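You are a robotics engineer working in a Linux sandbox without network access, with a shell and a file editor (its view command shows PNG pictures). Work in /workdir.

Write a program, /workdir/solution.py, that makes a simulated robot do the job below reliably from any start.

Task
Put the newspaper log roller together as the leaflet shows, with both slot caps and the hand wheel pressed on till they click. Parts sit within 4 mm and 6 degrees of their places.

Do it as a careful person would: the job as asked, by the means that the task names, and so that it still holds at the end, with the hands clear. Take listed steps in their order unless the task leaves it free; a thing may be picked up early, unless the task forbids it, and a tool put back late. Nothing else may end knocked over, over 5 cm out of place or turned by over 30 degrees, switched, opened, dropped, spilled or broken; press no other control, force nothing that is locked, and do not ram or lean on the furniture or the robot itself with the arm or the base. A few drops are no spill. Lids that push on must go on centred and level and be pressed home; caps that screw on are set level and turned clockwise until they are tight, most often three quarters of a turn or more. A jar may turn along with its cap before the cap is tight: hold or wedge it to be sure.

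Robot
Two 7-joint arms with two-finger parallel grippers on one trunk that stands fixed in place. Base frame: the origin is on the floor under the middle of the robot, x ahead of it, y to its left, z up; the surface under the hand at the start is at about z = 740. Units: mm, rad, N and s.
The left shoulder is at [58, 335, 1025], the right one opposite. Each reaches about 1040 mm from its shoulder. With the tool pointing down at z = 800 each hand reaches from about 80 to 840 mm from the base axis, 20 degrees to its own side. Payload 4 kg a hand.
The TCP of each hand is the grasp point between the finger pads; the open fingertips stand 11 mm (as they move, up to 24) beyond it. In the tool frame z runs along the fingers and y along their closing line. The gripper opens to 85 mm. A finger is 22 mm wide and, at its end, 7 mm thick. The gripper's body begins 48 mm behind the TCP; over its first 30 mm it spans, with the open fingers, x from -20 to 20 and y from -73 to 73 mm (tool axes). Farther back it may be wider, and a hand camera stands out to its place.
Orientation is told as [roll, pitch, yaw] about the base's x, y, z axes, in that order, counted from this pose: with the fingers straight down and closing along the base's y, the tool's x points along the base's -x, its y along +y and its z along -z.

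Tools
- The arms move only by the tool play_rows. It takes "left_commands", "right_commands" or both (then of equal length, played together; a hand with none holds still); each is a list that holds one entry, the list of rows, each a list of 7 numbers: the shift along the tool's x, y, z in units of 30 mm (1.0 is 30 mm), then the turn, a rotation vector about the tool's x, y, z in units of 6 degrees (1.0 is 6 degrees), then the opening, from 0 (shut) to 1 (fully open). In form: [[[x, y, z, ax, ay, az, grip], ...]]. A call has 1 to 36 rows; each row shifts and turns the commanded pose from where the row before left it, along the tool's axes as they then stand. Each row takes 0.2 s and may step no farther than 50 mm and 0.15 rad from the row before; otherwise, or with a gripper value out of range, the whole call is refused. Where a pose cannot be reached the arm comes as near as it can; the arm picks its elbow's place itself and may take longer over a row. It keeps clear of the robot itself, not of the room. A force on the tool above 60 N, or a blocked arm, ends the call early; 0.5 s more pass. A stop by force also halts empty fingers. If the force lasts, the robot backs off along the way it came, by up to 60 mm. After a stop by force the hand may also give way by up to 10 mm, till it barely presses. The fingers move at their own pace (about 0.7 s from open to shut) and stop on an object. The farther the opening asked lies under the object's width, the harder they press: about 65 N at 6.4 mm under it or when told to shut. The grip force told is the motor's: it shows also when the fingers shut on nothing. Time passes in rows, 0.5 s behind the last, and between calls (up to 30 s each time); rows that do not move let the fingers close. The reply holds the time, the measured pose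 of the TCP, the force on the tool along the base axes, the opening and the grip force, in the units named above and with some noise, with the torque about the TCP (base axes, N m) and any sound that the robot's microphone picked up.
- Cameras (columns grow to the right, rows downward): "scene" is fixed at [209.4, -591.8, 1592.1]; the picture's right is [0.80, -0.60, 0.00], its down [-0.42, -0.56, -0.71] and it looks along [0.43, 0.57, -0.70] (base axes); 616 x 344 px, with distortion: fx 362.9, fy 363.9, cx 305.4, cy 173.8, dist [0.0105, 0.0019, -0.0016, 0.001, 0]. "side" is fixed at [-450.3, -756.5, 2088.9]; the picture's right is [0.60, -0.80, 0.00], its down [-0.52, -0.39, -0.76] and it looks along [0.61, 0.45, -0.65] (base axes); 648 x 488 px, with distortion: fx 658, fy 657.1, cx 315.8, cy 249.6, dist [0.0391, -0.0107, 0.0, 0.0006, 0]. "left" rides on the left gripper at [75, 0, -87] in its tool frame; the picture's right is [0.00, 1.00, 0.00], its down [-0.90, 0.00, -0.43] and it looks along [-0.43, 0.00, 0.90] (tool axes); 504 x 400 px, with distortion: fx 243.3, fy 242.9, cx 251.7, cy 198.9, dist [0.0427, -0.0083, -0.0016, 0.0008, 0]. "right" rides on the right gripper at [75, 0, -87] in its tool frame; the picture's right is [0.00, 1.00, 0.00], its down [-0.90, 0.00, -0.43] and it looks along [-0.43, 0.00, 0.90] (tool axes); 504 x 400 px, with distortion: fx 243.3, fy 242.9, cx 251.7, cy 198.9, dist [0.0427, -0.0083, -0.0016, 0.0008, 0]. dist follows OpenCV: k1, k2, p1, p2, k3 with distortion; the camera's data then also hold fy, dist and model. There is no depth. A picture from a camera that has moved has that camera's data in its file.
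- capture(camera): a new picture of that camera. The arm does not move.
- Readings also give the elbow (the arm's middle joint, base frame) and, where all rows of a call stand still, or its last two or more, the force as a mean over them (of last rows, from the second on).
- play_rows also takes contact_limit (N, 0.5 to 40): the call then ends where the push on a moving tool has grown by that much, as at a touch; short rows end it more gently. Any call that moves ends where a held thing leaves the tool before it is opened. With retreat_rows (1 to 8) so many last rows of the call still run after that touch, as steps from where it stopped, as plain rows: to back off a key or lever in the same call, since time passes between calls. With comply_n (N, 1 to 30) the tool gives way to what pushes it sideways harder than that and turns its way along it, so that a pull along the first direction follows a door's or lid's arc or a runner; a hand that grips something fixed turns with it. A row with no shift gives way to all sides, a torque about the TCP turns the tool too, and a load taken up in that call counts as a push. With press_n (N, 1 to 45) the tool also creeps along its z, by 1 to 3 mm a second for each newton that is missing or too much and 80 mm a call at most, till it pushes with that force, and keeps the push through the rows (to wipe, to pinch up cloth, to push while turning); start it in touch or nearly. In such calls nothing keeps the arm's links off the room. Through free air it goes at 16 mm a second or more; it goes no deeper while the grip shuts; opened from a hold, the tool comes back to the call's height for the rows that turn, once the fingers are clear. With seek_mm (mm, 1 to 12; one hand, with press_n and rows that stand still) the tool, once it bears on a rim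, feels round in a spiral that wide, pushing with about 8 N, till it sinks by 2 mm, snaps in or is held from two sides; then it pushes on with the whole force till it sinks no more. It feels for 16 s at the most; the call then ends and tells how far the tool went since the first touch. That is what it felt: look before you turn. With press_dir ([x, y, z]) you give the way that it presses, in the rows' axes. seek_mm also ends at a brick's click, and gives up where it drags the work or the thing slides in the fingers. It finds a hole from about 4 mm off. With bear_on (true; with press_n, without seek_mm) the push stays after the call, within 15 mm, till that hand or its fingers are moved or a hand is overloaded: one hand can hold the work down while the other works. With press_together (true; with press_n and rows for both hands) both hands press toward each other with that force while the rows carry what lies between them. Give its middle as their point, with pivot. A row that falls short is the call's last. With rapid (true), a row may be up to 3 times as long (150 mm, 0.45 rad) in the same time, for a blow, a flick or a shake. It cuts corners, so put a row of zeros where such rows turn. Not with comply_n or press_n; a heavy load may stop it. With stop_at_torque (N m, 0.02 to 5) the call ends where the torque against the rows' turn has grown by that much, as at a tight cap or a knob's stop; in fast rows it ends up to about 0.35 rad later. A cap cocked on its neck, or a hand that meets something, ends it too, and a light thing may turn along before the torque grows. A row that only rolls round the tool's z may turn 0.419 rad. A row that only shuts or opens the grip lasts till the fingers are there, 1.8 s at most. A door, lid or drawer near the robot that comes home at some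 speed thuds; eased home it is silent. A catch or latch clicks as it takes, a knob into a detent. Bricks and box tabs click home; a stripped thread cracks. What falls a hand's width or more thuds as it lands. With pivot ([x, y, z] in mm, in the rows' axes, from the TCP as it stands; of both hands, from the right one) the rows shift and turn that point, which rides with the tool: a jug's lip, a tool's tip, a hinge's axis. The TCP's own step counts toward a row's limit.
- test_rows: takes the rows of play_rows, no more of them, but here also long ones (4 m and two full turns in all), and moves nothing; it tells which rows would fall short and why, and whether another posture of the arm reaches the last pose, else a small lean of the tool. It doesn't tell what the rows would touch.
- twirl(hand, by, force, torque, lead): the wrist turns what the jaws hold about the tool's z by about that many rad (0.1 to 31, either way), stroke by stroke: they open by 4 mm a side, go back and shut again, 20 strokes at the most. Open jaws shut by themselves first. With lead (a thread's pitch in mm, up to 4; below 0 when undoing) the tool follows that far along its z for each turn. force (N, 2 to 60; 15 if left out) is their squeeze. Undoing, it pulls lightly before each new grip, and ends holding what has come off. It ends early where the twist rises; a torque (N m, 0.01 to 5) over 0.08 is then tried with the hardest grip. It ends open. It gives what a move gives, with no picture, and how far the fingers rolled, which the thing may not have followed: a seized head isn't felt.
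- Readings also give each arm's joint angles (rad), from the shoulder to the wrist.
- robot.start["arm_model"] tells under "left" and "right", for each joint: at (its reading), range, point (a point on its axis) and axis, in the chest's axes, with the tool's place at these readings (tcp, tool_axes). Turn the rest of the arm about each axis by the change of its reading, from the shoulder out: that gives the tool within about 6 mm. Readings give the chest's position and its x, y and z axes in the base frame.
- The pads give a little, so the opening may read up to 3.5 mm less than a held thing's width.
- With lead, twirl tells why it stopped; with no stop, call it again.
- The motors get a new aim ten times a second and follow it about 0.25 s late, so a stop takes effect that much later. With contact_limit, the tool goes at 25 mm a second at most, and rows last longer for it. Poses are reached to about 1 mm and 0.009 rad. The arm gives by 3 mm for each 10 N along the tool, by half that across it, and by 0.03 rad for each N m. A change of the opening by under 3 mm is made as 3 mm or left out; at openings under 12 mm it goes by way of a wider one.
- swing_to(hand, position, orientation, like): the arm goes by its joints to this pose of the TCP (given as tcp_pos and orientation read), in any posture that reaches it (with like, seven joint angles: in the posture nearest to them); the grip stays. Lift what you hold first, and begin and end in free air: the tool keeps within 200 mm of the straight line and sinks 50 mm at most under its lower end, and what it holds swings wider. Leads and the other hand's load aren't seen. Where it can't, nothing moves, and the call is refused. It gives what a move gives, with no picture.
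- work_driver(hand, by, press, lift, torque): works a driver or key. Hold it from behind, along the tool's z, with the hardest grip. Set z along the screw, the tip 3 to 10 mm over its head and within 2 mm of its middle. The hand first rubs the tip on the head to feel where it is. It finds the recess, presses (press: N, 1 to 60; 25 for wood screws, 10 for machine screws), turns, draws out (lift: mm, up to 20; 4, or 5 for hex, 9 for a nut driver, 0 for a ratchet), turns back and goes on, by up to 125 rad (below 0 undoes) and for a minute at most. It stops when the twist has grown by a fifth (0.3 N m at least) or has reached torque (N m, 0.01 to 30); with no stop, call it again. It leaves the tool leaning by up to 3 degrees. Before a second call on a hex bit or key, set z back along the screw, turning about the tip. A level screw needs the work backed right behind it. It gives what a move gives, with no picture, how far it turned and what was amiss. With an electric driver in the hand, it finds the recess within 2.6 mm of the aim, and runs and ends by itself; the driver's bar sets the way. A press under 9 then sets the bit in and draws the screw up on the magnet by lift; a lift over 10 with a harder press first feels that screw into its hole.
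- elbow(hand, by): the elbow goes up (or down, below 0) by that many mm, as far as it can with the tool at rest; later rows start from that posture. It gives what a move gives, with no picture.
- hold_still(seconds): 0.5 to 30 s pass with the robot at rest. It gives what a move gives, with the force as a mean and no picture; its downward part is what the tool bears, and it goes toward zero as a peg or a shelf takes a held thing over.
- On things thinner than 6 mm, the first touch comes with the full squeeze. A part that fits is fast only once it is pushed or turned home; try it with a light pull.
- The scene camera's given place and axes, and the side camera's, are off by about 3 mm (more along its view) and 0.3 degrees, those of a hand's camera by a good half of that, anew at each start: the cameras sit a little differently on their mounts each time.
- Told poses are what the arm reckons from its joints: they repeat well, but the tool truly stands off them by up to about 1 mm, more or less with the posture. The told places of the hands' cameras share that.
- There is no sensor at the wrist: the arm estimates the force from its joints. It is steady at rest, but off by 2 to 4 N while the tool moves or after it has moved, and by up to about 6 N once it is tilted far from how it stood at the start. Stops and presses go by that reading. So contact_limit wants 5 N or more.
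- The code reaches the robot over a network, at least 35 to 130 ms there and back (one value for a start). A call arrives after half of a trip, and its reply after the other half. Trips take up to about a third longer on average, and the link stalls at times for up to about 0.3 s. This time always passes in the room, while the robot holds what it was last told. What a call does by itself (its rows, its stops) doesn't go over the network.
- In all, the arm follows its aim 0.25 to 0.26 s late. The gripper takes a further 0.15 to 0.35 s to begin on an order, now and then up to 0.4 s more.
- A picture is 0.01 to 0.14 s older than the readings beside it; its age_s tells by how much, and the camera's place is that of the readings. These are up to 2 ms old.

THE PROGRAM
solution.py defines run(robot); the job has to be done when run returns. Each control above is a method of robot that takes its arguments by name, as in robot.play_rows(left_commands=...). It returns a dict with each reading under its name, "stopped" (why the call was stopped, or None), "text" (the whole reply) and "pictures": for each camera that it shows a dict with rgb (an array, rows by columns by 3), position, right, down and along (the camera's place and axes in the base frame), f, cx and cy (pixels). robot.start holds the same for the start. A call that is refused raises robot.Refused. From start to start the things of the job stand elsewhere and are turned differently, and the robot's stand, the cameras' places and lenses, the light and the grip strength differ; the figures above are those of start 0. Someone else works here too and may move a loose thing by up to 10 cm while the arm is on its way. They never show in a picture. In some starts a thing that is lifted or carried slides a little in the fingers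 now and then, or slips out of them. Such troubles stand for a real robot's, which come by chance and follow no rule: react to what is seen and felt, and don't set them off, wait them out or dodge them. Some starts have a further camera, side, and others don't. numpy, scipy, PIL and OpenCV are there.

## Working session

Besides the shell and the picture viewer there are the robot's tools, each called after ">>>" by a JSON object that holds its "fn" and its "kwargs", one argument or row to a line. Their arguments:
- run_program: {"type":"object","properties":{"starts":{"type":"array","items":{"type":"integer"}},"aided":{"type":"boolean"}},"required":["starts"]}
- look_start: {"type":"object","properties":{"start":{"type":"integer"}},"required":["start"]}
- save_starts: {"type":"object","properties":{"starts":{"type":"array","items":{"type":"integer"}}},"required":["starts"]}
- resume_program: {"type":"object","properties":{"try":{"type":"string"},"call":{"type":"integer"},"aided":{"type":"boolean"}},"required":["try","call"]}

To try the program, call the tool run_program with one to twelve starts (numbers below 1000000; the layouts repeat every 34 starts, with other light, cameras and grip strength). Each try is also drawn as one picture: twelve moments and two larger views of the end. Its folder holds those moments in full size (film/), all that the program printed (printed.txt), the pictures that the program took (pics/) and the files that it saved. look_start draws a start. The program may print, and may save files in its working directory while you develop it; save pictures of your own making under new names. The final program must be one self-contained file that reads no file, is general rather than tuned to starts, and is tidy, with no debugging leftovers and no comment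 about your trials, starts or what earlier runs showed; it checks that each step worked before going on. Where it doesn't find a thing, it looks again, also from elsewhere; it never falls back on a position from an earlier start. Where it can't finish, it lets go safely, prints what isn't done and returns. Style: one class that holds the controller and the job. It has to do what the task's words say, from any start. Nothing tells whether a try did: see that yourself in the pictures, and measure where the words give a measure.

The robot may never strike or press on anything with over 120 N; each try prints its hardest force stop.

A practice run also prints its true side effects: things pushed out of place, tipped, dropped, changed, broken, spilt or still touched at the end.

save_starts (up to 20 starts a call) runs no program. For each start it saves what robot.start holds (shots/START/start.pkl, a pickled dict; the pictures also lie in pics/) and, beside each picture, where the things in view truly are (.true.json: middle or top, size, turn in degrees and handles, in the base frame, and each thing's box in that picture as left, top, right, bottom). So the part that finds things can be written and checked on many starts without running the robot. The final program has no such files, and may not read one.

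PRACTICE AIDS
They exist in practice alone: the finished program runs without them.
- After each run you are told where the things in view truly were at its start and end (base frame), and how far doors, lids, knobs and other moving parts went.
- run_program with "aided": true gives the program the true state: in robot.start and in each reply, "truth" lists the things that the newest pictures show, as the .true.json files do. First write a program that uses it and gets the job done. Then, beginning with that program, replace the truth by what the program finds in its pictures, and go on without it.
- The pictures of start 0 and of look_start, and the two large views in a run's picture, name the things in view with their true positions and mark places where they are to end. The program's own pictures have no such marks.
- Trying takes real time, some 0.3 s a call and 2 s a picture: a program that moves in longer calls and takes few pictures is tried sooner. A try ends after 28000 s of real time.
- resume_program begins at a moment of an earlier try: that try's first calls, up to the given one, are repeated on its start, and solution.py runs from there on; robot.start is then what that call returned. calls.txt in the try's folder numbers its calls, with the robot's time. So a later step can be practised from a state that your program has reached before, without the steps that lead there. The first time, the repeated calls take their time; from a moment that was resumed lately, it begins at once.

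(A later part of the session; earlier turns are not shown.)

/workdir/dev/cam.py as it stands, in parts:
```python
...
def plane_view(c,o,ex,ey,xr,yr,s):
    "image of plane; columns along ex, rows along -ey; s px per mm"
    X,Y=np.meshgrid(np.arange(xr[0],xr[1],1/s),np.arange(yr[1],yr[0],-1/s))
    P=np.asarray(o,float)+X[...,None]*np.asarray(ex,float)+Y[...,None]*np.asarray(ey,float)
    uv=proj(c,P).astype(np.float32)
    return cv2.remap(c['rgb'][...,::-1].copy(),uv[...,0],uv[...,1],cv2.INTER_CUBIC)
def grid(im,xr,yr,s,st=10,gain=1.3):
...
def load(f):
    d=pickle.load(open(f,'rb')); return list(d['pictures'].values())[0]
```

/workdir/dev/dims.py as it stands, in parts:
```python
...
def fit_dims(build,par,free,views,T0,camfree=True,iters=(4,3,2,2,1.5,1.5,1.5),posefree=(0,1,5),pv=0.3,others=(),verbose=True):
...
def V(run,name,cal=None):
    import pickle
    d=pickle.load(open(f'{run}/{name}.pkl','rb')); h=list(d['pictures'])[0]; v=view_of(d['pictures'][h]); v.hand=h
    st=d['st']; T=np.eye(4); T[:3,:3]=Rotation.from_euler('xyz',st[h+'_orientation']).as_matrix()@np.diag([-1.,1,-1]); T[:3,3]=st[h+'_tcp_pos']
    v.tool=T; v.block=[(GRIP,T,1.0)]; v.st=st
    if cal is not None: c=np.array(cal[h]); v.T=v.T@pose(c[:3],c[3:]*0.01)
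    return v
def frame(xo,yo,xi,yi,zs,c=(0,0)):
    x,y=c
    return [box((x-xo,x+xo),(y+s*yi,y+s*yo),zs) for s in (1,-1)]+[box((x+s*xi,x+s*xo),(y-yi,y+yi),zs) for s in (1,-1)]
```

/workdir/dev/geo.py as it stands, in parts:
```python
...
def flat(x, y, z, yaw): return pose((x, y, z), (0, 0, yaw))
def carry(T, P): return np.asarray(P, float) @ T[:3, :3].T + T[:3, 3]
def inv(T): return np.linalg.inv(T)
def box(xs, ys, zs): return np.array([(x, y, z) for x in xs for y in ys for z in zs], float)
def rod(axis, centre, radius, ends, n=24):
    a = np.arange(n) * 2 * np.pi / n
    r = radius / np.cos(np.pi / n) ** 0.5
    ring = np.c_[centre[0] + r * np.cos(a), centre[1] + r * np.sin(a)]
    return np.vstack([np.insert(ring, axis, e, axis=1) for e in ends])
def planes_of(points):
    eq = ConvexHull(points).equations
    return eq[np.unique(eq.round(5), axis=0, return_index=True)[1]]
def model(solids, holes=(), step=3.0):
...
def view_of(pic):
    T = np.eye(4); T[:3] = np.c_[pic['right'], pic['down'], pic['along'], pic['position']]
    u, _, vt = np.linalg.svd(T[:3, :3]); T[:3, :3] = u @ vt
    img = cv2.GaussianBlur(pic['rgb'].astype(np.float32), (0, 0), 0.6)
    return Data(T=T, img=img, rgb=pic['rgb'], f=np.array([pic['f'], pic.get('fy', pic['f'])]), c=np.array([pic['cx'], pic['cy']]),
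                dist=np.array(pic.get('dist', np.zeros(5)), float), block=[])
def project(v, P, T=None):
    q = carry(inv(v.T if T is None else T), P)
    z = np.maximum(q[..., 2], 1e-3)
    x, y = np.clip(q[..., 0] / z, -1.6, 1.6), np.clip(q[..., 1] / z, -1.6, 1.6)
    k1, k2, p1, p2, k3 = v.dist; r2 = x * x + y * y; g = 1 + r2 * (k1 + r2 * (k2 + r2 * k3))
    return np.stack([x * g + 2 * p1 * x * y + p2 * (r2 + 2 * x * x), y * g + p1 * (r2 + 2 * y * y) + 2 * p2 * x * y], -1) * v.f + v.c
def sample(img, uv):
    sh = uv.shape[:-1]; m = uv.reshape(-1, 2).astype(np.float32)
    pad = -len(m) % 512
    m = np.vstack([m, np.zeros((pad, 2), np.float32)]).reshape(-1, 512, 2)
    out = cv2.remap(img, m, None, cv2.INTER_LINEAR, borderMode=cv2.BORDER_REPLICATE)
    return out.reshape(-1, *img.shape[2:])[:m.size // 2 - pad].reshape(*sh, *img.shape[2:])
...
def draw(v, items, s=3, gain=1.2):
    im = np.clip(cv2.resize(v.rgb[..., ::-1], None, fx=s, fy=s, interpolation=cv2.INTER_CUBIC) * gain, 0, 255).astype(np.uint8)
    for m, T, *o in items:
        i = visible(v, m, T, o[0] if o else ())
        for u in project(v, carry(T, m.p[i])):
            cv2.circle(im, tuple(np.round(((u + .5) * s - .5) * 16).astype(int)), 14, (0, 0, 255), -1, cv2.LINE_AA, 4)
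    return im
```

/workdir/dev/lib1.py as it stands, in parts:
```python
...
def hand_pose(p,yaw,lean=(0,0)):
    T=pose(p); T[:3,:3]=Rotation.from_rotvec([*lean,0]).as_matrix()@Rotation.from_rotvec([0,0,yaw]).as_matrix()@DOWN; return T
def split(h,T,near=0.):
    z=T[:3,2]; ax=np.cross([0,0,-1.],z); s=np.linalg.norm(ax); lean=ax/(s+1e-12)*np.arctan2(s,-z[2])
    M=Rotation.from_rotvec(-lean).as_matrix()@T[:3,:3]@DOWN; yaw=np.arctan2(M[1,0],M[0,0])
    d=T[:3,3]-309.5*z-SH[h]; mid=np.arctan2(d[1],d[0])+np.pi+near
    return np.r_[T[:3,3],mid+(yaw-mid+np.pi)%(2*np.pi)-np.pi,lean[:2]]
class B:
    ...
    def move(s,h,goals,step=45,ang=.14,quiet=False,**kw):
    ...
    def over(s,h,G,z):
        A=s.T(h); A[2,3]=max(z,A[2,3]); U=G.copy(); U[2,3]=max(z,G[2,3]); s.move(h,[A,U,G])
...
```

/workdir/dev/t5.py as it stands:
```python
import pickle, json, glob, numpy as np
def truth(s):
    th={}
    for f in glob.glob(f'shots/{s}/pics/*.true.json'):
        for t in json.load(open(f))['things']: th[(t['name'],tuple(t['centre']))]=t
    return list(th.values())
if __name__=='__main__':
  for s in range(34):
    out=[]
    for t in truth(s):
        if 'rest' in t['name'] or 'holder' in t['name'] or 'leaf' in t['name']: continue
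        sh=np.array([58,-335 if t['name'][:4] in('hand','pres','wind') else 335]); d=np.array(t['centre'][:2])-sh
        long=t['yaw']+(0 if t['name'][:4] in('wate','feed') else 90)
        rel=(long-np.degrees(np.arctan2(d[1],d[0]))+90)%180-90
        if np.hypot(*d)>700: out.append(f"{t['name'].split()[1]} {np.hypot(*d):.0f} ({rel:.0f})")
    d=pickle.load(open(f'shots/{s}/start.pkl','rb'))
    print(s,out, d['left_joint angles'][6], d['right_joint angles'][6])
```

View /workdir/view/a.png

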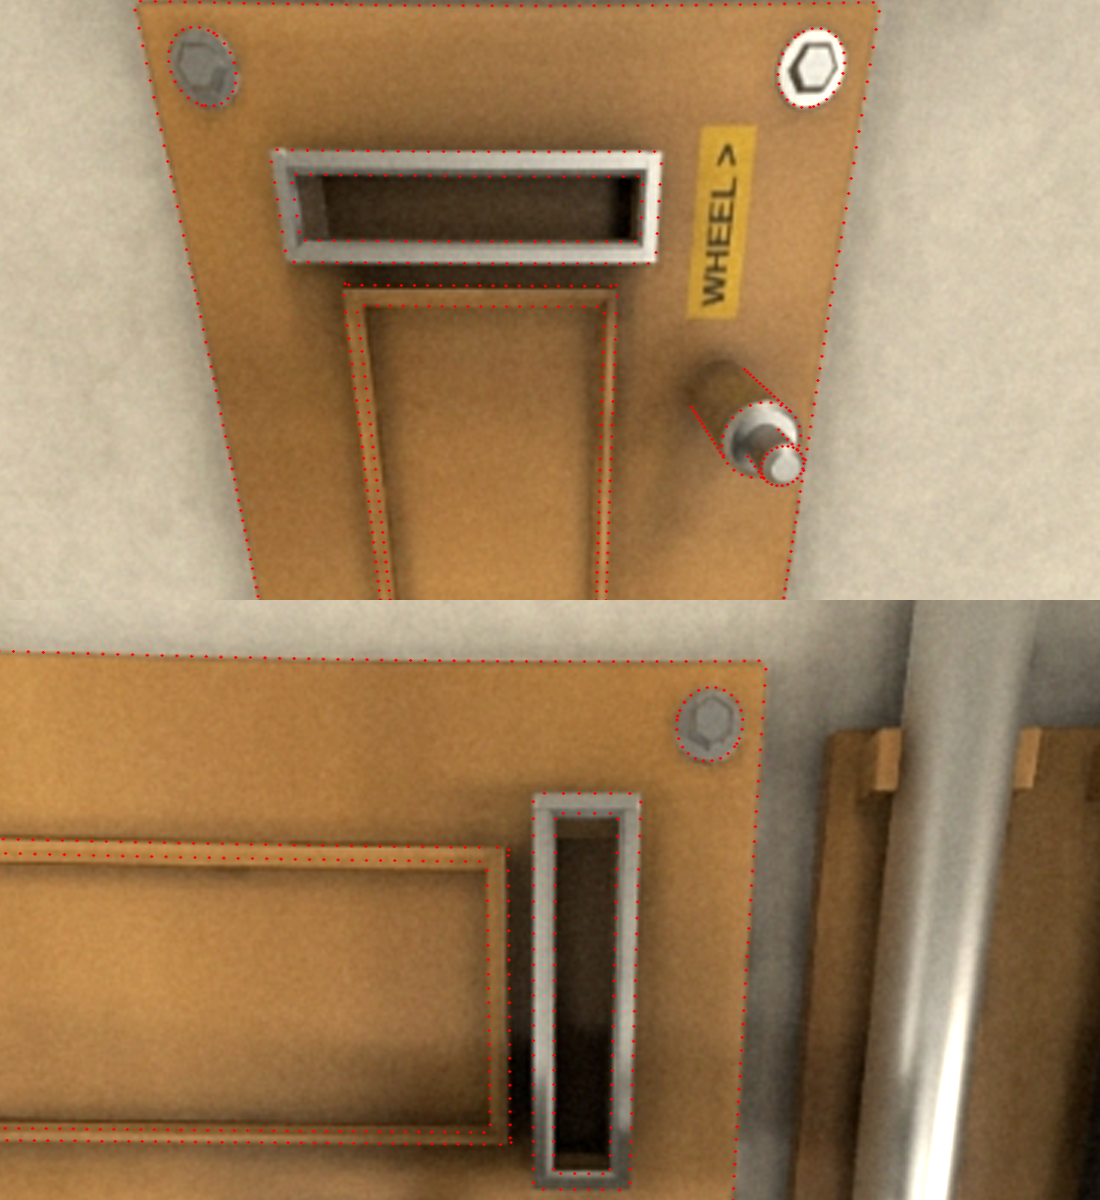

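```bash
cd /workdir; cat > dev/d3.py <<'E'
from dims import *
r='runs/006_start30'; q='runs/007_start30'
cal={'right':[-2.1,.3,-2.8,.04,.21,-.4],'left':[1,.7,1.5,.2,0,.1]}
rad=np.radians; out=[]
def show(v,m,T,half=(110,75),c=None):
    u=project(v,T[:3,3] if c is None else carry(T,c)); im=draw(v,[(m,T)]); im=cv2.copyMakeBorder(im,400,400,400,400,0)
    x,y=(u*3+400).astype(int); out.append(im[y-half[1]*3:y+half[1]*3,x-half[0]*3:x+half[0]*3])
def ext(pts,ys): return np.array([(x,y,z) for x,z in pts for y in ys],float)
def cheek(p):
    p=Data(**p); s=[box((-p.w,p.w),(-p.t,p.t),(0,p.z0))]
    for g in (1,-1):
        s+=[ext([(g*p.s,p.z0),(g*p.w,p.z0),(g*p.top,p.z1),(g*p.s,p.z1)],(-p.t,p.t)),box((g*p.s,g*p.top),(-p.t,p.t),(p.z1,p.h))]
    return s,[]
par=dict(w=35,t=6,z0=56,s=6.3,top=20,z1=85,h=120)
vs=[V(q,n,cal) for n in 'ch_side2 ch_side3 ch_top'.split()]+[V(r,n,cal) for n in 'ch_top ch_front'.split()]
T0=flat(689,404,748,rad(3)); hold=[([planes_of(box((-45,45),(-13,13),(-5,18)))],T0,0)]
par,T,cam=fit_dims(cheek,par,list(par),vs,T0,others=hold,iters=(4,4,3,3,3,2,2,2,1.5,1.5)); show(vs[1],model(*cheek(par)),T,c=(0,0,80)); print(cam['left']+cal['left'])
cal['left']=cam['left']+cal['left']
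def spindle(p):
    p=Data(**p); return [rod(1,(0,0),p.r,(-p.b,p.b)),rod(1,(0,0),p.j,(p.b,p.e1)),rod(1,(0,0),p.j,(-p.e2,-p.b)),rod(1,(0,0),p.c,(-p.c1,-p.c0))],[]
par=dict(r=11,b=105,j=6,e1=122,e2=148,c=9,c0=131,c1=134)
vs=[V(q,n,cal) for n in 'sh_far2 sh_near b1 b2'.split()]+[V(r,n,cal) for n in 'sh_top sh_top_near base_top3'.split()]
par,T,cam=fit_dims(spindle,par,list(par),vs,flat(620,-139,759,rad(90)),posefree=(0,1,2,5),camfree=False,iters=(5,4,4,3,3,3,2,2,2,1.5,1.5)); show(vs[0],model(*spindle(par)),T,c=(0,-110,0))
def roller(p):
    p=Data(**p); return [rod(1,(0,0),p.r,(-p.b,p.b)),rod(1,(0,0),p.j,(p.b,p.e1)),rod(1,(0,0),p.j,(-p.e1,-p.b))],[]
par=dict(r=16,b=105,j=6,e1=122)
par,T,cam=fit_dims(roller,par,list(par),vs,flat(620,-195,764,rad(90)),posefree=(0,1,2,5),camfree=False); show(vs[1],model(*roller(par)),T,c=(0,100,0))
def wheel(p):
    p=Data(**p); return [rod(1,(0,0),p.r,(-p.a,p.b),32),rod(1,(0,0),p.h,(p.b,p.a))],[rod(1,(0,0),p.bore,(p.a-10,p.a+.05))]
par=dict(r=26,a=16,b=1,h=12,bore=7.5)
vs=[V(q,n,cal) for n in 'wh_top wh_top2 wh_hub wh_back'.split()]+[V(r,n,cal) for n in 'wh_front wh_back'.split()]
T0=flat(679,-303,772,rad(-21)); hold=[([planes_of(box((-30,30),(-20,5),(-30,-14)))],T0,0)]
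par,T,cam=fit_dims(wheel,par,list(par),vs,T0,posefree=(0,1,2,5),camfree=False,others=hold); show(vs[2],model(*wheel(par)),T)
def trough(p):
    p=Data(**p); return frame(p.w,p.l,p.wi,p.li,(2,p.h))+[box((-p.w,p.w),(-p.l,p.l),(0,2))],[]
par=dict(w=27.5,l=90.5,wi=25.5,li=88.5,h=28)
vs=[V(r,n,cal) for n in 'tr_top tr_side'.split()]+[V(q,n,cal) for n in 'g_own85 g_own55'.split()]; 
par,T,cam=fit_dims(trough,par,list(par),vs[:3],flat(453,204,740,rad(-13)),camfree=False); show(vs[1],model(*trough(par)),T,c=(0,50,10))
def board(p):
    p=Data(**p); return [box((-p.w,p.w),(-p.l,p.l),(0,p.h))],[rod(2,(0,g*p.y),p.r,(0,p.h+.05)) for g in (1,-1)]
par=dict(w=18,l=95,h=12,y=70,r=4.3)
vs=[V(r,n,cal) for n in 'board_top cap_side ch_top'.split()]+[V(q,n,cal) for n in 'ch_side2 ch_top cap_pre'.split()]; 
par,T,cam=fit_dims(board,par,list(par),vs,flat(519,448,740,rad(76)),camfree=False); show(vs[1],model(*board(par)),T,c=(0,50,10))
cv2.imwrite('view/a.png',np.vstack([np.hstack(out[i:i+2]) for i in (0,2,4)]))
E
python3 dev/d3.py
```

```text
{'w': 34.85, 't': 5.82, 'z0': 54.74, 's': 6.26, 'top': 19.85, 'z1': 83.97, 'h': 118.65}
pose [689.13 405.01 748.  ] [0.   0.   2.97] cam {'left': array([-0.11, -0.47, -0.41, -0.05,  0.16,  0.11])} rms [0.21 0.21 0.22 0.22 0.18]
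own [[-0.1, 0.0, 0.0], [0.2, -0.2, -0.2], [-0.0, 0.1, -0.0], [-0.1, 0.0, -0.0], [0.1, 0.1, 0.2]]
[0.89388909 0.23208245 1.08624666 0.15140842 0.16218932 0.21463917]
{'r': 10.96, 'b': 104.19, 'j': 5.98, 'e1': 120.37, 'e2': 148.29, 'c': 9.16, 'c0': 131.4, 'c1': 134.7}
pose [ 618.91 -138.65  757.32] [ 0.    0.   89.87] cam {'right': array([ 0.,  0.,  0., -0.,  0.,  0.])} rms [0.2  0.19 0.19 0.19 0.21 0.18 0.19]
own [[0.2, -0.0, 0.0], [0.0, -0.2, -0.1], [0.0, 0.1, -0.1], [-0.0, -0.1, 0.1], [-0.1, 0.3, 0.0], [-0.0, 0.0, 0.0], [-0.1, -0.1, 0.0]]
{'r': 15.89, 'b': 104.32, 'j': 5.98, 'e1': 121.74}
pose [ 619.4  -194.73  762.05] [ 0.    0.   89.88] cam {'right': array([ 0., -0., -0.,  0., -0., -0.])} rms [0.19 0.2  0.15 0.18 0.18 0.15]
own [[-0.0, -0.1, -0.0], [0.2, 0.1, -0.1], [0.0, 0.0, 0.0], [-0.0, 0.1, -0.0], [-0.1, -0.1, 0.1], [0.1, -0.0, -0.0], [-0.0, 0.0, -0.0]]
{'r': 26.06, 'a': 15.87, 'b': 1.11, 'h': 12.05, 'bore': 7.63}
pose [ 678.96 -301.91  771.92] [  0.     0.   -20.79] cam {'right': array([-0.,  0.,  0., -0., -0., -0.])} rms [0.2  0.22 0.25 0.3  0.29 0.26]
own [[-0.0, 0.2, -0.0], [-0.1, -0.2, -0.0], [-0.1, 0.2, -0.1], [0.2, -0.0, 0.1], [0.0, -0.1, 0.1], [0.0, -0.0, -0.0]]
{'w': 27.32, 'l': 90.39, 'wi': 25.46, 'li': 88.25, 'h': 26.78}
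pose [453.37 204.13 740.  ] [  0.     0.   -12.72] cam {'left': array([ 0., -0., -0.,  0.,  0.,  0.])} rms [0.24 0.28 0.4 ]
own [[-0.1, 0.1, -0.3], [-0.2, 0.3, -0.1], [0.3, -0.5, -0.0]]
{'w': 17.71, 'l': 94.92, 'h': 11.25, 'y': 69.82, 'r': 3.99}
pose [519.28 448.46 740.  ] [ 0.    0.   75.48] cam {'left': array([ 0.,  0., -0., -0.,  0.,  0.])} rms [0.19 0.17 0.16 0.18 0.17 0.2 ]
own [[0.1, -0.1, 0.1], [0.1, -0.4, 0.4], [-0.0, -0.1, 0.1], [-0.0, 0.5, 0.3], [-0.2, -0.1, 0.1], [0.1, 0.1, -0.0]]
```

View /workdir/view/a.png

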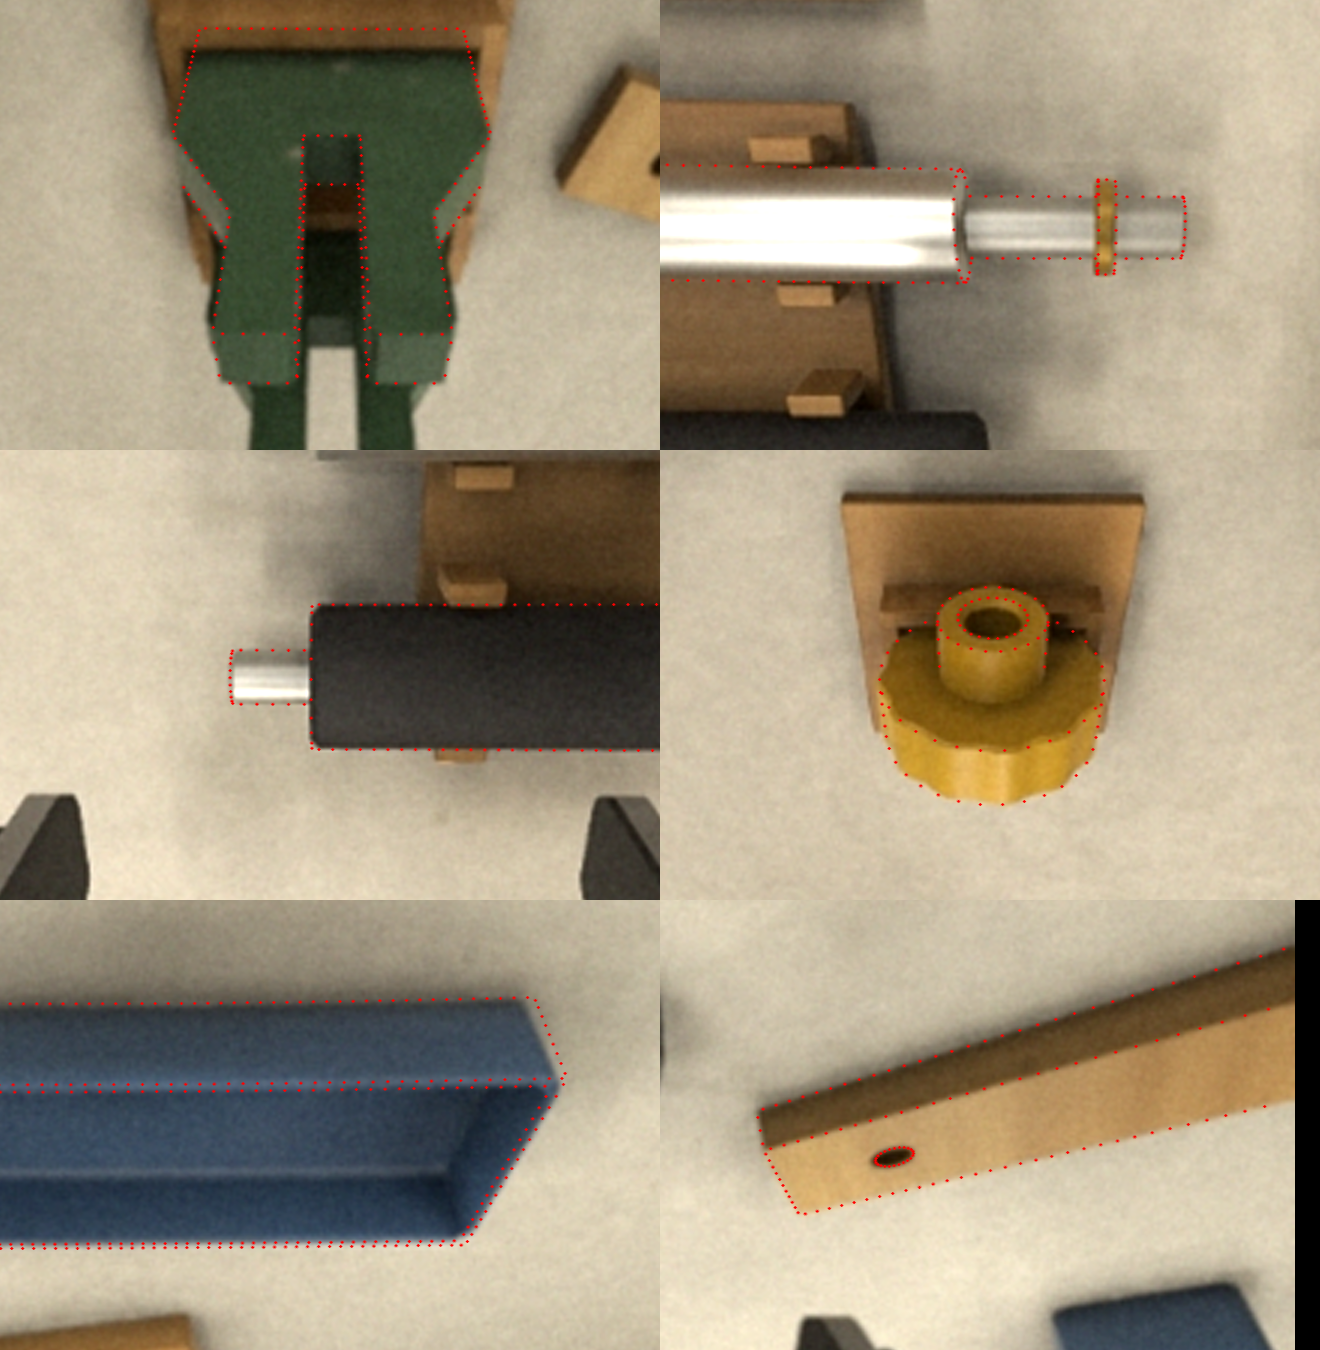

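```bash
cd /workdir
cat > dev/e4.py <<'E'
def run(robot):
    b=B(robot); rad=np.radians; h='left'
    b.move('right',hand_pose([400,-450,1050],rad(180)))
    b.over(h,hand_pose([480,60,830],rad(90)),950)
    P0=b.T(h)
    def row(tag,rows,**kw):
        t=b.st['t']
        b.st=robot.play_rows(left_commands=[[[float(x) for x in r] for r in rows]],**kw); E=inv(P0)@b.T(h)
        print(tag,E[:3,3].round(1),np.degrees(Rotation.from_matrix(E[:3,:3]).as_rotvec()).round(2),'F',b.st['left_wrist_force'],'T',b.st['left_torque'],'w',b.st['left_grip_width'],'dt',round(b.st['t']-t,1),b.st['stopped'],{k:v for k,v in b.st.items() if k not in robot.start and 'allow' not in k})
    Z=[0,0,0,0,0,0,1]
    for k in range(2): row('zero',[Z])
    for k in range(4): row('+x.4',[[.4/30,0,0,0,0,0,1]])
    for k in range(4): row('-x.4',[[-.4/30,0,0,0,0,0,1]])
    for k in range(3): row('+y.4',[[0,.4/30,0,0,0,0,1]])
    for k in range(3): row('-y.4',[[0,-.4/30,0,0,0,0,1]])
    for k in range(3): row('+z10',[[0,0,1/3,0,0,0,1]])
    for k in range(3): row('-z10',[[0,0,-1/3,0,0,0,1]])
    for k in range(2): row('ry.3',[[0,0,0,0,.05,0,1]])
    for k in range(2): row('ry-.3',[[0,0,0,0,-.05,0,1]])
    for g in (1,.5,0.22):
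        row('grip',[[0]*6+[g]]*2)
        row('dn',[[0,0,1,0,0,0,g]]*2)
        row('touch',[[0,0,1/30,0,0,0,g]]*30,contact_limit=6); print('z',b.st['left_tcp_pos'][2]-740)
        row('zero',[[0]*6+[g]]*3)
        d=(inv(b.T(h))@P0)[2,3]
        row('up',[[0,0,d/90,0,0,0,g]]*3)
    g=0
    row('grip',[[0]*6+[g]]*2)
    row('dn',[[0,0,.9,0,0,0,g]]*2)
    row('touch fast',[[0,0,5/30,0,0,0,g]]*6,contact_limit=6); print('z',b.st['left_tcp_pos'][2]-740)
    row('press',[[0]*6+[g]]*8,press_n=20); print(b.st['text'])
    row('zero',[[0]*6+[g]]*3)
    row('up10',[[0,0,-1/3,0,0,0,g]])
    row('up10',[[0,0,-1/3,0,0,0,g]])
    r=robot.test_rows(left_commands=[[[0,0,-3,0,0,0,1],[0,-30,0,0,0,0,1]]]); print({k:v for k,v in r.items() if k!='truth'})
    r=robot.test_rows(left_commands=[[[0,0,-3,0,0,0,1],[0,3,0,0,0,0,1]]]); print({k:v for k,v in r.items() if k!='truth'})
    r=robot.test_rows(left_commands=[[[0,0,-3,0,0,0,1],[0,0,0,0,0,25,1]]]); print({k:v for k,v in r.items() if k!='truth'})
E
cat dev/geo.py dev/lib1.py dev/e4.py > solution.py
```

```text
(no output)
```

>>> {"fn": "run_program", "kwargs": {
  "starts": [30],
  "aided": true
}}

```text
start 30: the program ran to its end; ended at 66 s after 54 calls; force stops 0; side effects: none; picture: runs/008_start30/film.png
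truly, at the start (base frame, mm): side cheek middle [686.0, 456.0, 808.0], turned -87.0 degrees; side cheek middle [689.0, 404.0, 808.0], turned -87.0 degrees; water trough middle [453.0, 204.0, 754.0], turned -103.0 degrees; feed board middle [519.0, 448.0, 746.0], turned 166.0 degrees; winding spindle middle [633.0, -139.0, 759.0], turned -90.0 degrees; pressure roller middle [620.0, -195.0, 764.0], turned -90.0 degrees; slot cap middle [414.0, 545.0, 748.0], turned 46.0 degrees; slot cap middle [686.0, 297.0, 748.0], turned -18.0 degrees; hand wheel middle [679.0, -303.0, 772.0], turned -21.0 degrees; shaft rest middle [620.0, -167.0, 752.0], turned -90.0 degrees; cheek holder middle [687.0, 430.0, 753.0], turned -87.0 degrees; wheel rest middle [677.0, -309.0, 749.0], turned -111.0 degrees; leaflet middle [918.0, -58.0, 873.0], turned -91.0 degrees
truly, at the end (base frame, mm): side cheek middle [686.0, 456.0, 808.0], turned -87.0 degrees; side cheek middle [689.0, 404.0, 808.0], turned -87.0 degrees; water trough middle [453.0, 204.0, 754.0], turned -103.0 degrees; feed board middle [519.0, 448.0, 746.0], turned 166.0 degrees; winding spindle middle [633.0, -139.0, 759.0], turned -90.0 degrees; pressure roller middle [620.0, -195.0, 764.0], turned -90.0 degrees; slot cap middle [414.0, 545.0, 748.0], turned 46.0 degrees; slot cap middle [686.0, 297.0, 748.0], turned -18.0 degrees; hand wheel middle [679.0, -303.0, 772.0], turned -21.0 degrees; shaft rest middle [620.0, -167.0, 752.0], turned -90.0 degrees; wheel rest middle [677.0, -309.0, 749.0], turned -111.0 degrees; cheek holder middle [687.0, 430.0, 753.0], turned -87.0 degrees; leaflet middle [918.0, -58.0, 873.0], turned -91.0 degrees
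T [-0.07, 0.08, -0.07] w 0.0 dt 1.0 None {}
touch fast [-0.4 -0.  65. ] [ 0.11 -0.   -0.11] F [-0.4, 0.7, 0.3] T [-0.05, 0.15, -0.13] w 0.0 dt 1.3 stopped in row 4 (left hand): the force on the tool changed by as much as was asked; the commanded pose now lies on the row's line, as far along as the tool got {'stopped in row 4 (left hand)': "the force on the tool changed by as much as was asked; the commanded pose now lies on the row's line, as far along as the tool got"}
z 23.799999999999955
press [-0.4  0.1 65. ] [ 0.17 -0.   -0.11] F [-5.5, 4.0, 18.9] T [0.1, 0.25, -0.14] w 0.0 dt 2.2 None {'left_mean force': [-5.2, 3.82, 17.66], 'right_mean force': [1.65, -0.16, -0.19]}
t: 63.4
left_tcp_pos: [480.2, 60.3, 763.8]
left_orientation: [-0.003, 0.0, 1.573]
left_wrist_force: [-5.5, 4.0, 18.9]
left_mean force: [-5.2, 3.82, 17.66]
left_torque: [0.1, 0.25, -0.14]
left_grip_width: 0.0
left_grip_force: 29.7
left_joint angles: [0.522, 0.803, -0.075, 1.662, 0.089, 0.677, 0.927]
left_elbow: [324.9, 183.8, 1316.9]
right_tcp_pos: [399.7, -449.8, 1050.7]
right_orientation: [0.003, -0.002, 3.14]
right_wrist_force: [1.6, -0.2, -0.2]
right_mean force: [1.65, -0.16, -0.19]
right_torque: [0.02, 0.37, -0.04]
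right_grip_width: 85.2
right_grip_force: 0.2
right_joint angles: [-0.349, 0.136, -0.012, 1.696, 0.005, 1.309, 0.335]
right_elbow: [112.1, -354.9, 1441.9]
left joints allow a turn about the tool's z of: [2.967, -4.887]
chest position: [-0.6, -0.2, 1024.6]
chest axes: [[1.0, 0.0, 0.0004], [0.0, 1.0, 0.0], [-0.0004, 0.0, 1.0]]
zero [-0.4  0.1 65. ] [ 0.17 -0.   -0.11] F [-5.4, 3.9, 18.8] T [0.1, 0.25, -0.15] w 0.0 dt 1.1 None {'left_mean force': [-5.4, 4.03, 18.89], 'right_mean force': [1.65, -0.17, -0.2]}
up10 [-0.4  0.2 65. ] [ 0.11 -0.   -0.11] F [-1.4, 1.0, 1.5] T [0.07, 0.02, -0.12] w 0.0 dt 0.8 None {}
up10 [-0.3 -0.3 55.8] [ 0.11  0.11 -0.11] F [-2.8, 0.6, -2.4] T [-0.04, -0.23, -0.16] w 0.0 dt 0.7 None {}
{'stopped': None, 'text': 'left hand would fall short: row 2 (row 2: joint 4 at its end (1 is at the shoulder); short by 651.0 mm and 0.0 rad; no clear posture reaches the last pose from here)', 'left hand would fall short': 'row 2 (row 2: joint 4 at its end (1 is at the shoulder); short by 651.0 mm and 0.0 rad; no clear posture reaches the last pose from here)', 'pictures': {}}
{'stopped': None, 'text': 'every row is in reach', 'every row is in reach': '', 'pictures': {}}
{'stopped': None, 'text': 'every row is in reach', 'every row is in reach': '', 'pictures': {}}
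```

```bash
cd /workdir; grep -v "^right\|^chest\|^left_" runs/008_start30/printed.txt | cut -c1-420 | head -48
```

```text
move right [ 400. -450. 1050.] err [ 0.   0.2 -0.7] [-0.2 -0.   0.3] F [1.5, 0.7, -0.9] q [-0.35  0.14 -0.01  1.7   0.    1.31  0.33]
move left [480.  60. 830.] err [ 0.1 -0.3  1.2] [ 0.  0. -0.] F [-2.9, 0.9, 0.8] q [ 0.55  0.69 -0.02  1.62  0.02  0.83  0.98]
zero [-0.2  0.2  0.2] [ 0.11 -0.   -0.06] F [-2.9, 0.2, 0.5] T [0.15, -0.45, 0.02] w 85.2 dt 0.8 None {'left_mean force': [-2.91, 0.18, 0.39], 'right_mean force': [1.69, 0.12, -0.82]}
zero [-0.2  0.2  0.2] [ 0.11 -0.   -0.06] F [-2.9, 0.1, 0.4] T [0.15, -0.46, 0.02] w 85.2 dt 0.7 None {'left_mean force': [-2.91, 0.11, 0.38], 'right_mean force': [1.7, 0.12, -0.83]}
+x.4 [-0.2  0.2  0.3] [ 0.11 -0.   -0.06] F [-2.9, 0.1, 0.4] T [0.16, -0.46, 0.02] w 85.2 dt 0.8 None {}
+x.4 [-0.2  0.2  0.3] [ 0.11 -0.   -0.06] F [-2.8, 0.1, 0.3] T [0.15, -0.44, 0.01] w 85.2 dt 0.7 None {}
+x.4 [ 1.5 -0.1  0.4] [ 0.11 -0.   -0.06] F [-3.2, 0.3, -1.2] T [0.14, -0.46, -0.05] w 85.2 dt 0.8 None {}
+x.4 [ 1.4 -0.1  0.4] [ 0.11 -0.   -0.06] F [-3.4, 0.4, -1.2] T [0.11, -0.48, -0.05] w 85.2 dt 0.7 None {}
-x.4 [ 1.4 -0.1  0.3] [ 0.11 -0.   -0.06] F [-3.4, 0.3, -1.3] T [0.13, -0.49, -0.05] w 85.2 dt 0.8 None {}
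-x.4 [ 1.4 -0.1  0.4] [ 0.11 -0.   -0.06] F [-3.3, 0.4, -1.3] T [0.12, -0.47, -0.04] w 85.2 dt 0.7 None {}
-x.4 [-0.   0.1  0.5] [ 0.11 -0.   -0.06] F [-1.9, 0.0, -1.1] T [0.16, -0.28, -0.06] w 85.2 dt 0.8 None {}
-x.4 [0.1 0.1 0.4] [ 0.11 -0.   -0.06] F [-1.9, -0.1, -1.0] T [0.16, -0.28, -0.06] w 85.2 dt 0.7 None {}
+y.4 [0.1 0.1 0.5] [ 0.11 -0.   -0.06] F [-2.0, 0.0, -1.1] T [0.15, -0.3, -0.06] w 85.2 dt 0.8 None {}
+y.4 [0.1 0.1 0.5] [ 0.11 -0.   -0.06] F [-2.0, 0.0, -1.2] T [0.15, -0.3, -0.05] w 85.2 dt 0.7 None {}
+y.4 [-0.5  1.2  0.3] [ 0.11 -0.   -0.06] F [-0.3, -0.2, -0.9] T [0.24, -0.04, 0.02] w 85.2 dt 0.8 None {}
-y.4 [0.2 1.6 0.4] [ 0.11 -0.   -0.06] F [-0.1, -0.1, 0.0] T [0.23, 0.0, 0.01] w 85.2 dt 0.7 None {}
-y.4 [-0.4 -0.   0.4] [ 0.    0.   -0.06] F [-0.8, -0.4, -1.7] T [0.2, -0.17, -0.06] w 85.2 dt 0.8 None {}
-y.4 [-0.4 -0.   0.4] [ 0.11 -0.   -0.06] F [-0.6, -0.4, -1.6] T [0.2, -0.13, -0.05] w 85.2 dt 0.8 None {}
+z10 [ 0.  -0.2  9.8] [ 0.11 -0.   -0.06] F [-1.1, 0.0, -2.0] T [-0.02, -0.2, -0.1] w 85.2 dt 0.7 None {}
+z10 [-0.1 -0.1 20.2] [ 0.    0.   -0.06] F [-2.2, 1.0, -1.2] T [-0.09, -0.33, -0.02] w 85.2 dt 0.8 None {}
+z10 [-0.1  0.1 30.4] [ 0.11 -0.   -0.06] F [-0.4, 1.5, -0.5] T [-0.23, -0.08, 0.05] w 85.2 dt 0.7 None {}
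-z10 [ 0.  -0.1 19.9] [ 0.11 -0.   -0.06] F [-0.3, 1.6, -0.7] T [-0.18, 0.08, -0.24] w 85.2 dt 0.8 None {}
-z10 [ 0.  -0.1  9.8] [ 0.11 -0.   -0.06] F [-1.5, 1.2, -1.1] T [0.09, 0.0, -0.28] w 85.2 dt 0.7 None {}
-z10 [0.1 0.  0.4] [ 0.11 -0.   -0.06] F [-2.0, 2.4, -0.7] T [-0.18, -0.25, -0.14] w 85.2 dt 0.8 None {}
ry.3 [ 0.1 -0.1  0.2] [ 0.11 -0.   -0.06] F [-2.1, 2.3, -0.5] T [-0.15, -0.26, -0.13] w 85.2 dt 0.7 None {}
ry.3 [ 0.1 -0.2  0. ] [ 0.23  0.69 -0.06] F [-0.5, 1.1, 0.0] T [-0.03, 0.03, -0.03] w 85.2 dt 0.8 None {}
ry-.3 [ 0.  -0.1  0.1] [ 0.23  0.69 -0.06] F [-0.6, 1.1, 0.0] T [-0.03, 0.02, -0.02] w 85.2 dt 0.7 None {}
ry-.3 [ 0.1 -0.1  0.2] [ 0.11 -0.   -0.11] F [-0.6, 0.9, 1.6] T [-0.05, -0.02, -0.04] w 85.2 dt 0.8 None {}
grip [ 0.1 -0.1  0.1] [ 0.11 -0.   -0.11] F [-0.7, 0.9, 1.4] T [-0.05, -0.03, -0.03] w 85.2 dt 0.9 None {'left_mean force': [-0.67, 0.88, 1.53], 'right_mean force': [1.69, -0.03, -0.9]}
dn [ 0.  -0.2 59.6] [ 0.11 -0.   -0.11] F [-1.3, 1.1, -0.8] T [-0.18, -0.1, -0.01] w 85.2 dt 1.0 None {}
touch [-0.4 -0.4 77.8] [ 0.    0.   -0.11] F [-0.3, 1.0, 0.1] T [-0.09, 0.11, -0.06] w 85.2 dt 5.0 stopped in row 22 (left hand): the force on the tool changed by as much as was asked; the commanded pose now lies on the row's line, as far along as the tool got {'stopped in row 22 (left hand)': "the force on the tool changed by as much as was asked; the commanded pose now lies on the row's line, as far along as the to
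z 11.0
zero [-0.3 -0.5 77.8] [ 0.11 -0.   -0.11] F [-0.5, 1.2, -0.1] T [-0.1, 0.07, -0.08] w 85.2 dt 1.1 None {'left_mean force': [-0.34, 1.2, -0.06], 'right_mean force': [1.7, -0.11, -0.51]}
up [-0.   0.1  0.3] [ 0.11 -0.   -0.11] F [-1.5, -0.2, -0.8] T [0.1, -0.12, -0.17] w 85.2 dt 1.2 None {}
grip [0.1 0.2 0.4] [ 0.11 -0.   -0.11] F [-1.6, 0.0, -0.8] T [0.08, -0.15, -0.17] w 42.3 dt 1.5 None {'left_mean force': [-1.7, 0.07, -0.72], 'right_mean force': [1.71, -0.11, -0.49]}
dn [ 0.1  0.1 60.7] [ 0.    0.   -0.11] F [-1.8, 1.8, -0.4] T [-0.22, -0.29, 0.04] w 42.3 dt 1.0 None {}
touch [ 0.2  0.1 66.9] [ 0.    0.   -0.11] F [-1.1, 1.8, 1.5] T [-0.21, -0.13, -0.02] w 42.3 dt 2.6 stopped in row 11 (left hand): the force on the tool changed by as much as was asked; the commanded pose now lies on the row's line, as far along as the tool got {'stopped in row 11 (left hand)': "the force on the tool changed by as much as was asked; the commanded pose now lies on the row's line, as far along as the t
z 21.899999999999977
zero [ 0.3  0.1 66.9] [ 0.    0.   -0.11] F [-1.2, 1.8, 0.8] T [-0.23, -0.14, -0.01] w 42.3 dt 1.2 None {'left_mean force': [-1.21, 1.78, 0.99], 'right_mean force': [1.83, -0.01, -0.51]}
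up [-0.7  0.1 -0.6] [ 0.11 -0.   -0.11] F [-1.4, 0.7, -0.2] T [-0.03, -0.16, -0.15] w 42.3 dt 1.1 None {}
grip [-0.6 -0.1 -0.8] [ 0.11 -0.   -0.11] F [-1.2, 0.9, -0.6] T [-0.04, -0.15, -0.18] w 18.4 dt 1.4 None {'left_mean force': [-1.22, 0.88, -0.51], 'right_mean force': [1.96, -0.02, -0.41]}
dn [-0.4 -0.4 59.8] [ 0.11 -0.   -0.11] F [0.5, 1.0, -0.9] T [-0.08, 0.07, 0.01] w 18.4 dt 1.0 None {}
touch [-0.8 -0.3 64.7] [ 0.    0.   -0.11] F [-1.7, 0.3, 0.1] T [0.07, -0.11, -0.01] w 18.4 dt 2.3 stopped in row 9 (left hand): the force on the tool changed by as much as was asked; the commanded pose now lies on the row's line, as far along as the tool got {'stopped in row 9 (left hand)': "the force on the tool changed by as much as was asked; the commanded pose now lies on the row's line, as far along as the tool
z 24.100000000000023
zero [-0.7 -0.5 64.7] [ 0.11 -0.   -0.11] F [-1.5, 0.2, -0.5] T [0.05, -0.11, 0.0] w 18.4 dt 1.2 None {'left_mean force': [-1.62, 0.25, -0.39], 'right_mean force': [1.96, -0.15, -0.39]}
up [-0.3  0.6 -0.4] [ 0.11  0.11 -0.11] F [0.1, 0.4, -0.5] T [-0.08, 0.04, -0.3] w 18.4 dt 1.1 None {}
grip [-0.3  0.5 -0.5] [ 0.11  0.11 -0.11] F [0.1, 0.2, -0.5] T [-0.07, 0.05, -0.3] w 0.0 dt 1.4 None {'left_mean force': [0.01, 0.24, -0.51], 'right_mean force': [1.94, -0.15, -0.41]}
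dn [-0.6  0.1 53.7] [ 0.11 -0.   -0.11] F [-0.5, 0.2, -1.0] T [-0.07, 0.08, -0.07] w 0.0 dt 1.0 None {}
```

```bash
cd /workdir
cat > dev/t8.py <<'E'
from dims import *
from t5 import truth
import pickle
from cam import plane_view,grid
rad=np.radians
S={}
def add(k,v,P,white):
    uv=project(v,P); ok=(uv[:,0]>5)&(uv[:,0]<498)&(uv[:,1]>5)&(uv[:,1]<228)
    if ok.any(): S.setdefault(k,[]).append(sample(v.img,uv[ok])/white)
W=[]
for s in range(34):
    d=pickle.load(open(f'shots/{s}/start.pkl','rb'))
    for h in ('left','right'):
        v=view_of(d['pictures'][h]); px=v.img[:230].reshape(-1,3); white=np.median(px[px.sum(1)>np.median(px.sum(1))*.9],0); W.append(white)
        add('table',v,np.array([[x,y,740] for x in (330,) for y in range(-400,600,100)]),white)
        for t in truth(s):
            T=flat(*t['centre'],rad(t['yaw'])); n=t['name']; L=np.linspace(-1,1,7)
            if n=='water trough': add('trough',v,carry(T,[[60*a,b,0] for a in L for b in(-12,12)]),white)
            if n=='feed board': add('board',v,carry(T,[[50*a,b,6] for a in L for b in(-8,8)]),white)
            if n=='slot cap': add('cap',v,carry(T,[[0,10*a,0] for a in L]),white)
            if n=='side cheek': add('cheek',v,carry(T,[[0,20*a,-15] for a in L]),white)
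            if n=='hand wheel': add('wheel',v,carry(T,[[12*a,-7,10] for a in L]),white)
            if n=='pressure roller': add('roller',v,carry(T,[[b,80*a,0] for a in L for b in(-8,0,8)]),white)
            if n=='winding spindle': add('spindle',v,carry(T,[[b,80*a,0] for a in L for b in(-6,0,6)]),white)
            if n=='shaft rest': add('rest',v,carry(T,[[-4,50*a,-4] for a in L]),white)
        if s==30 and h=='right': add('base',v,carry(flat(639,51,756,0),[[x,y,0] for x in (-45,0,50) for y in range(-50,50,20)]),white)
print(np.percentile(W,[0,50,100],axis=0).round())
for k,a in S.items():
    a=np.vstack(a); l=np.log(a+.02); f=np.c_[a.mean(1),l[:,0]-l[:,1],l[:,1]-l[:,2]]
    print(k,len(a),' | '.join(n+str(np.percentile(f[:,i],[3,15,50,85,97]).round(2)) for i,n in enumerate(('v','r-g','g-b'))))
c=load('runs/005_start30/leaf0.pkl'); y=rad(-1); ex=np.array([np.sin(y),-np.cos(y),0]); back=np.array([np.cos(y),np.sin(y),0])
up=back*np.cos(rad(63))+[0,0,np.sin(rad(63))]
a=grid(plane_view(c,np.array([918,-58,740])-back*96.5,ex,up,(-230,230),(-20,310),2),(-230,230),(-20,310),2,20)
v=V('runs/007_start30','b5'); b=np.clip(cv2.resize(v.rgb[215:345,60:200,::-1],None,fx=660/130,fy=660/130,interpolation=cv2.INTER_CUBIC)*1.8,0,255).astype(np.uint8)
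cv2.imwrite('view/a.png',np.hstack([a,b[:660]]))
E
python3 dev/t8.py
```

```text
[[151. 150. 132.]
 [185. 179. 165.]
 [246. 231. 210.]]
table 301 v[0.94 0.98 1.02 1.06 1.13] | r-g[-0.01 -0.    0.    0.    0.01] | g-b[-0.01 -0.01 -0.    0.    0.01]
trough 541 v[0.28 0.32 0.4  0.49 0.55] | r-g[-0.3  -0.28 -0.24 -0.18 -0.15] | g-b[-0.36 -0.34 -0.31 -0.27 -0.23]
board 340 v[0.56 0.61 0.7  0.77 0.83] | r-g[0.16 0.18 0.2  0.22 0.23] | g-b[0.32 0.36 0.39 0.41 0.43]
cap 400 v[0.19 0.22 0.26 0.34 0.38] | r-g[-0.03 -0.02 -0.01  0.    0.02] | g-b[-0.06 -0.05 -0.03 -0.02 -0.  ]
spindle 497 v[0.48 0.56 0.63 0.69 0.82] | r-g[-0.02 -0.01  0.    0.03  0.06] | g-b[-0.02 -0.01  0.01  0.04  0.08]
roller 466 v[0.15 0.18 0.22 0.25 0.29] | r-g[-0.04 -0.02 -0.    0.01  0.03] | g-b[-0.07 -0.06 -0.04 -0.02 -0.  ]
rest 195 v[0.28 0.31 0.35 0.41 0.59] | r-g[-0.01  0.21  0.24  0.25  0.26] | g-b[0.01 0.33 0.4  0.43 0.46]
wheel 74 v[0.38 0.42 0.58 0.69 0.73] | r-g[0.19 0.2  0.22 0.27 0.28] | g-b[0.77 0.85 1.   1.33 1.45]
cheek 67 v[0.14 0.17 0.22 0.29 0.34] | r-g[-0.32 -0.29 -0.25 -0.18 -0.16] | g-b[0.16 0.22 0.25 0.32 0.36]
base 10 v[0.55 0.57 0.61 0.64 0.64] | r-g[0.05 0.25 0.27 0.28 0.29] | g-b[0.1  0.43 0.47 0.49 0.51]
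```

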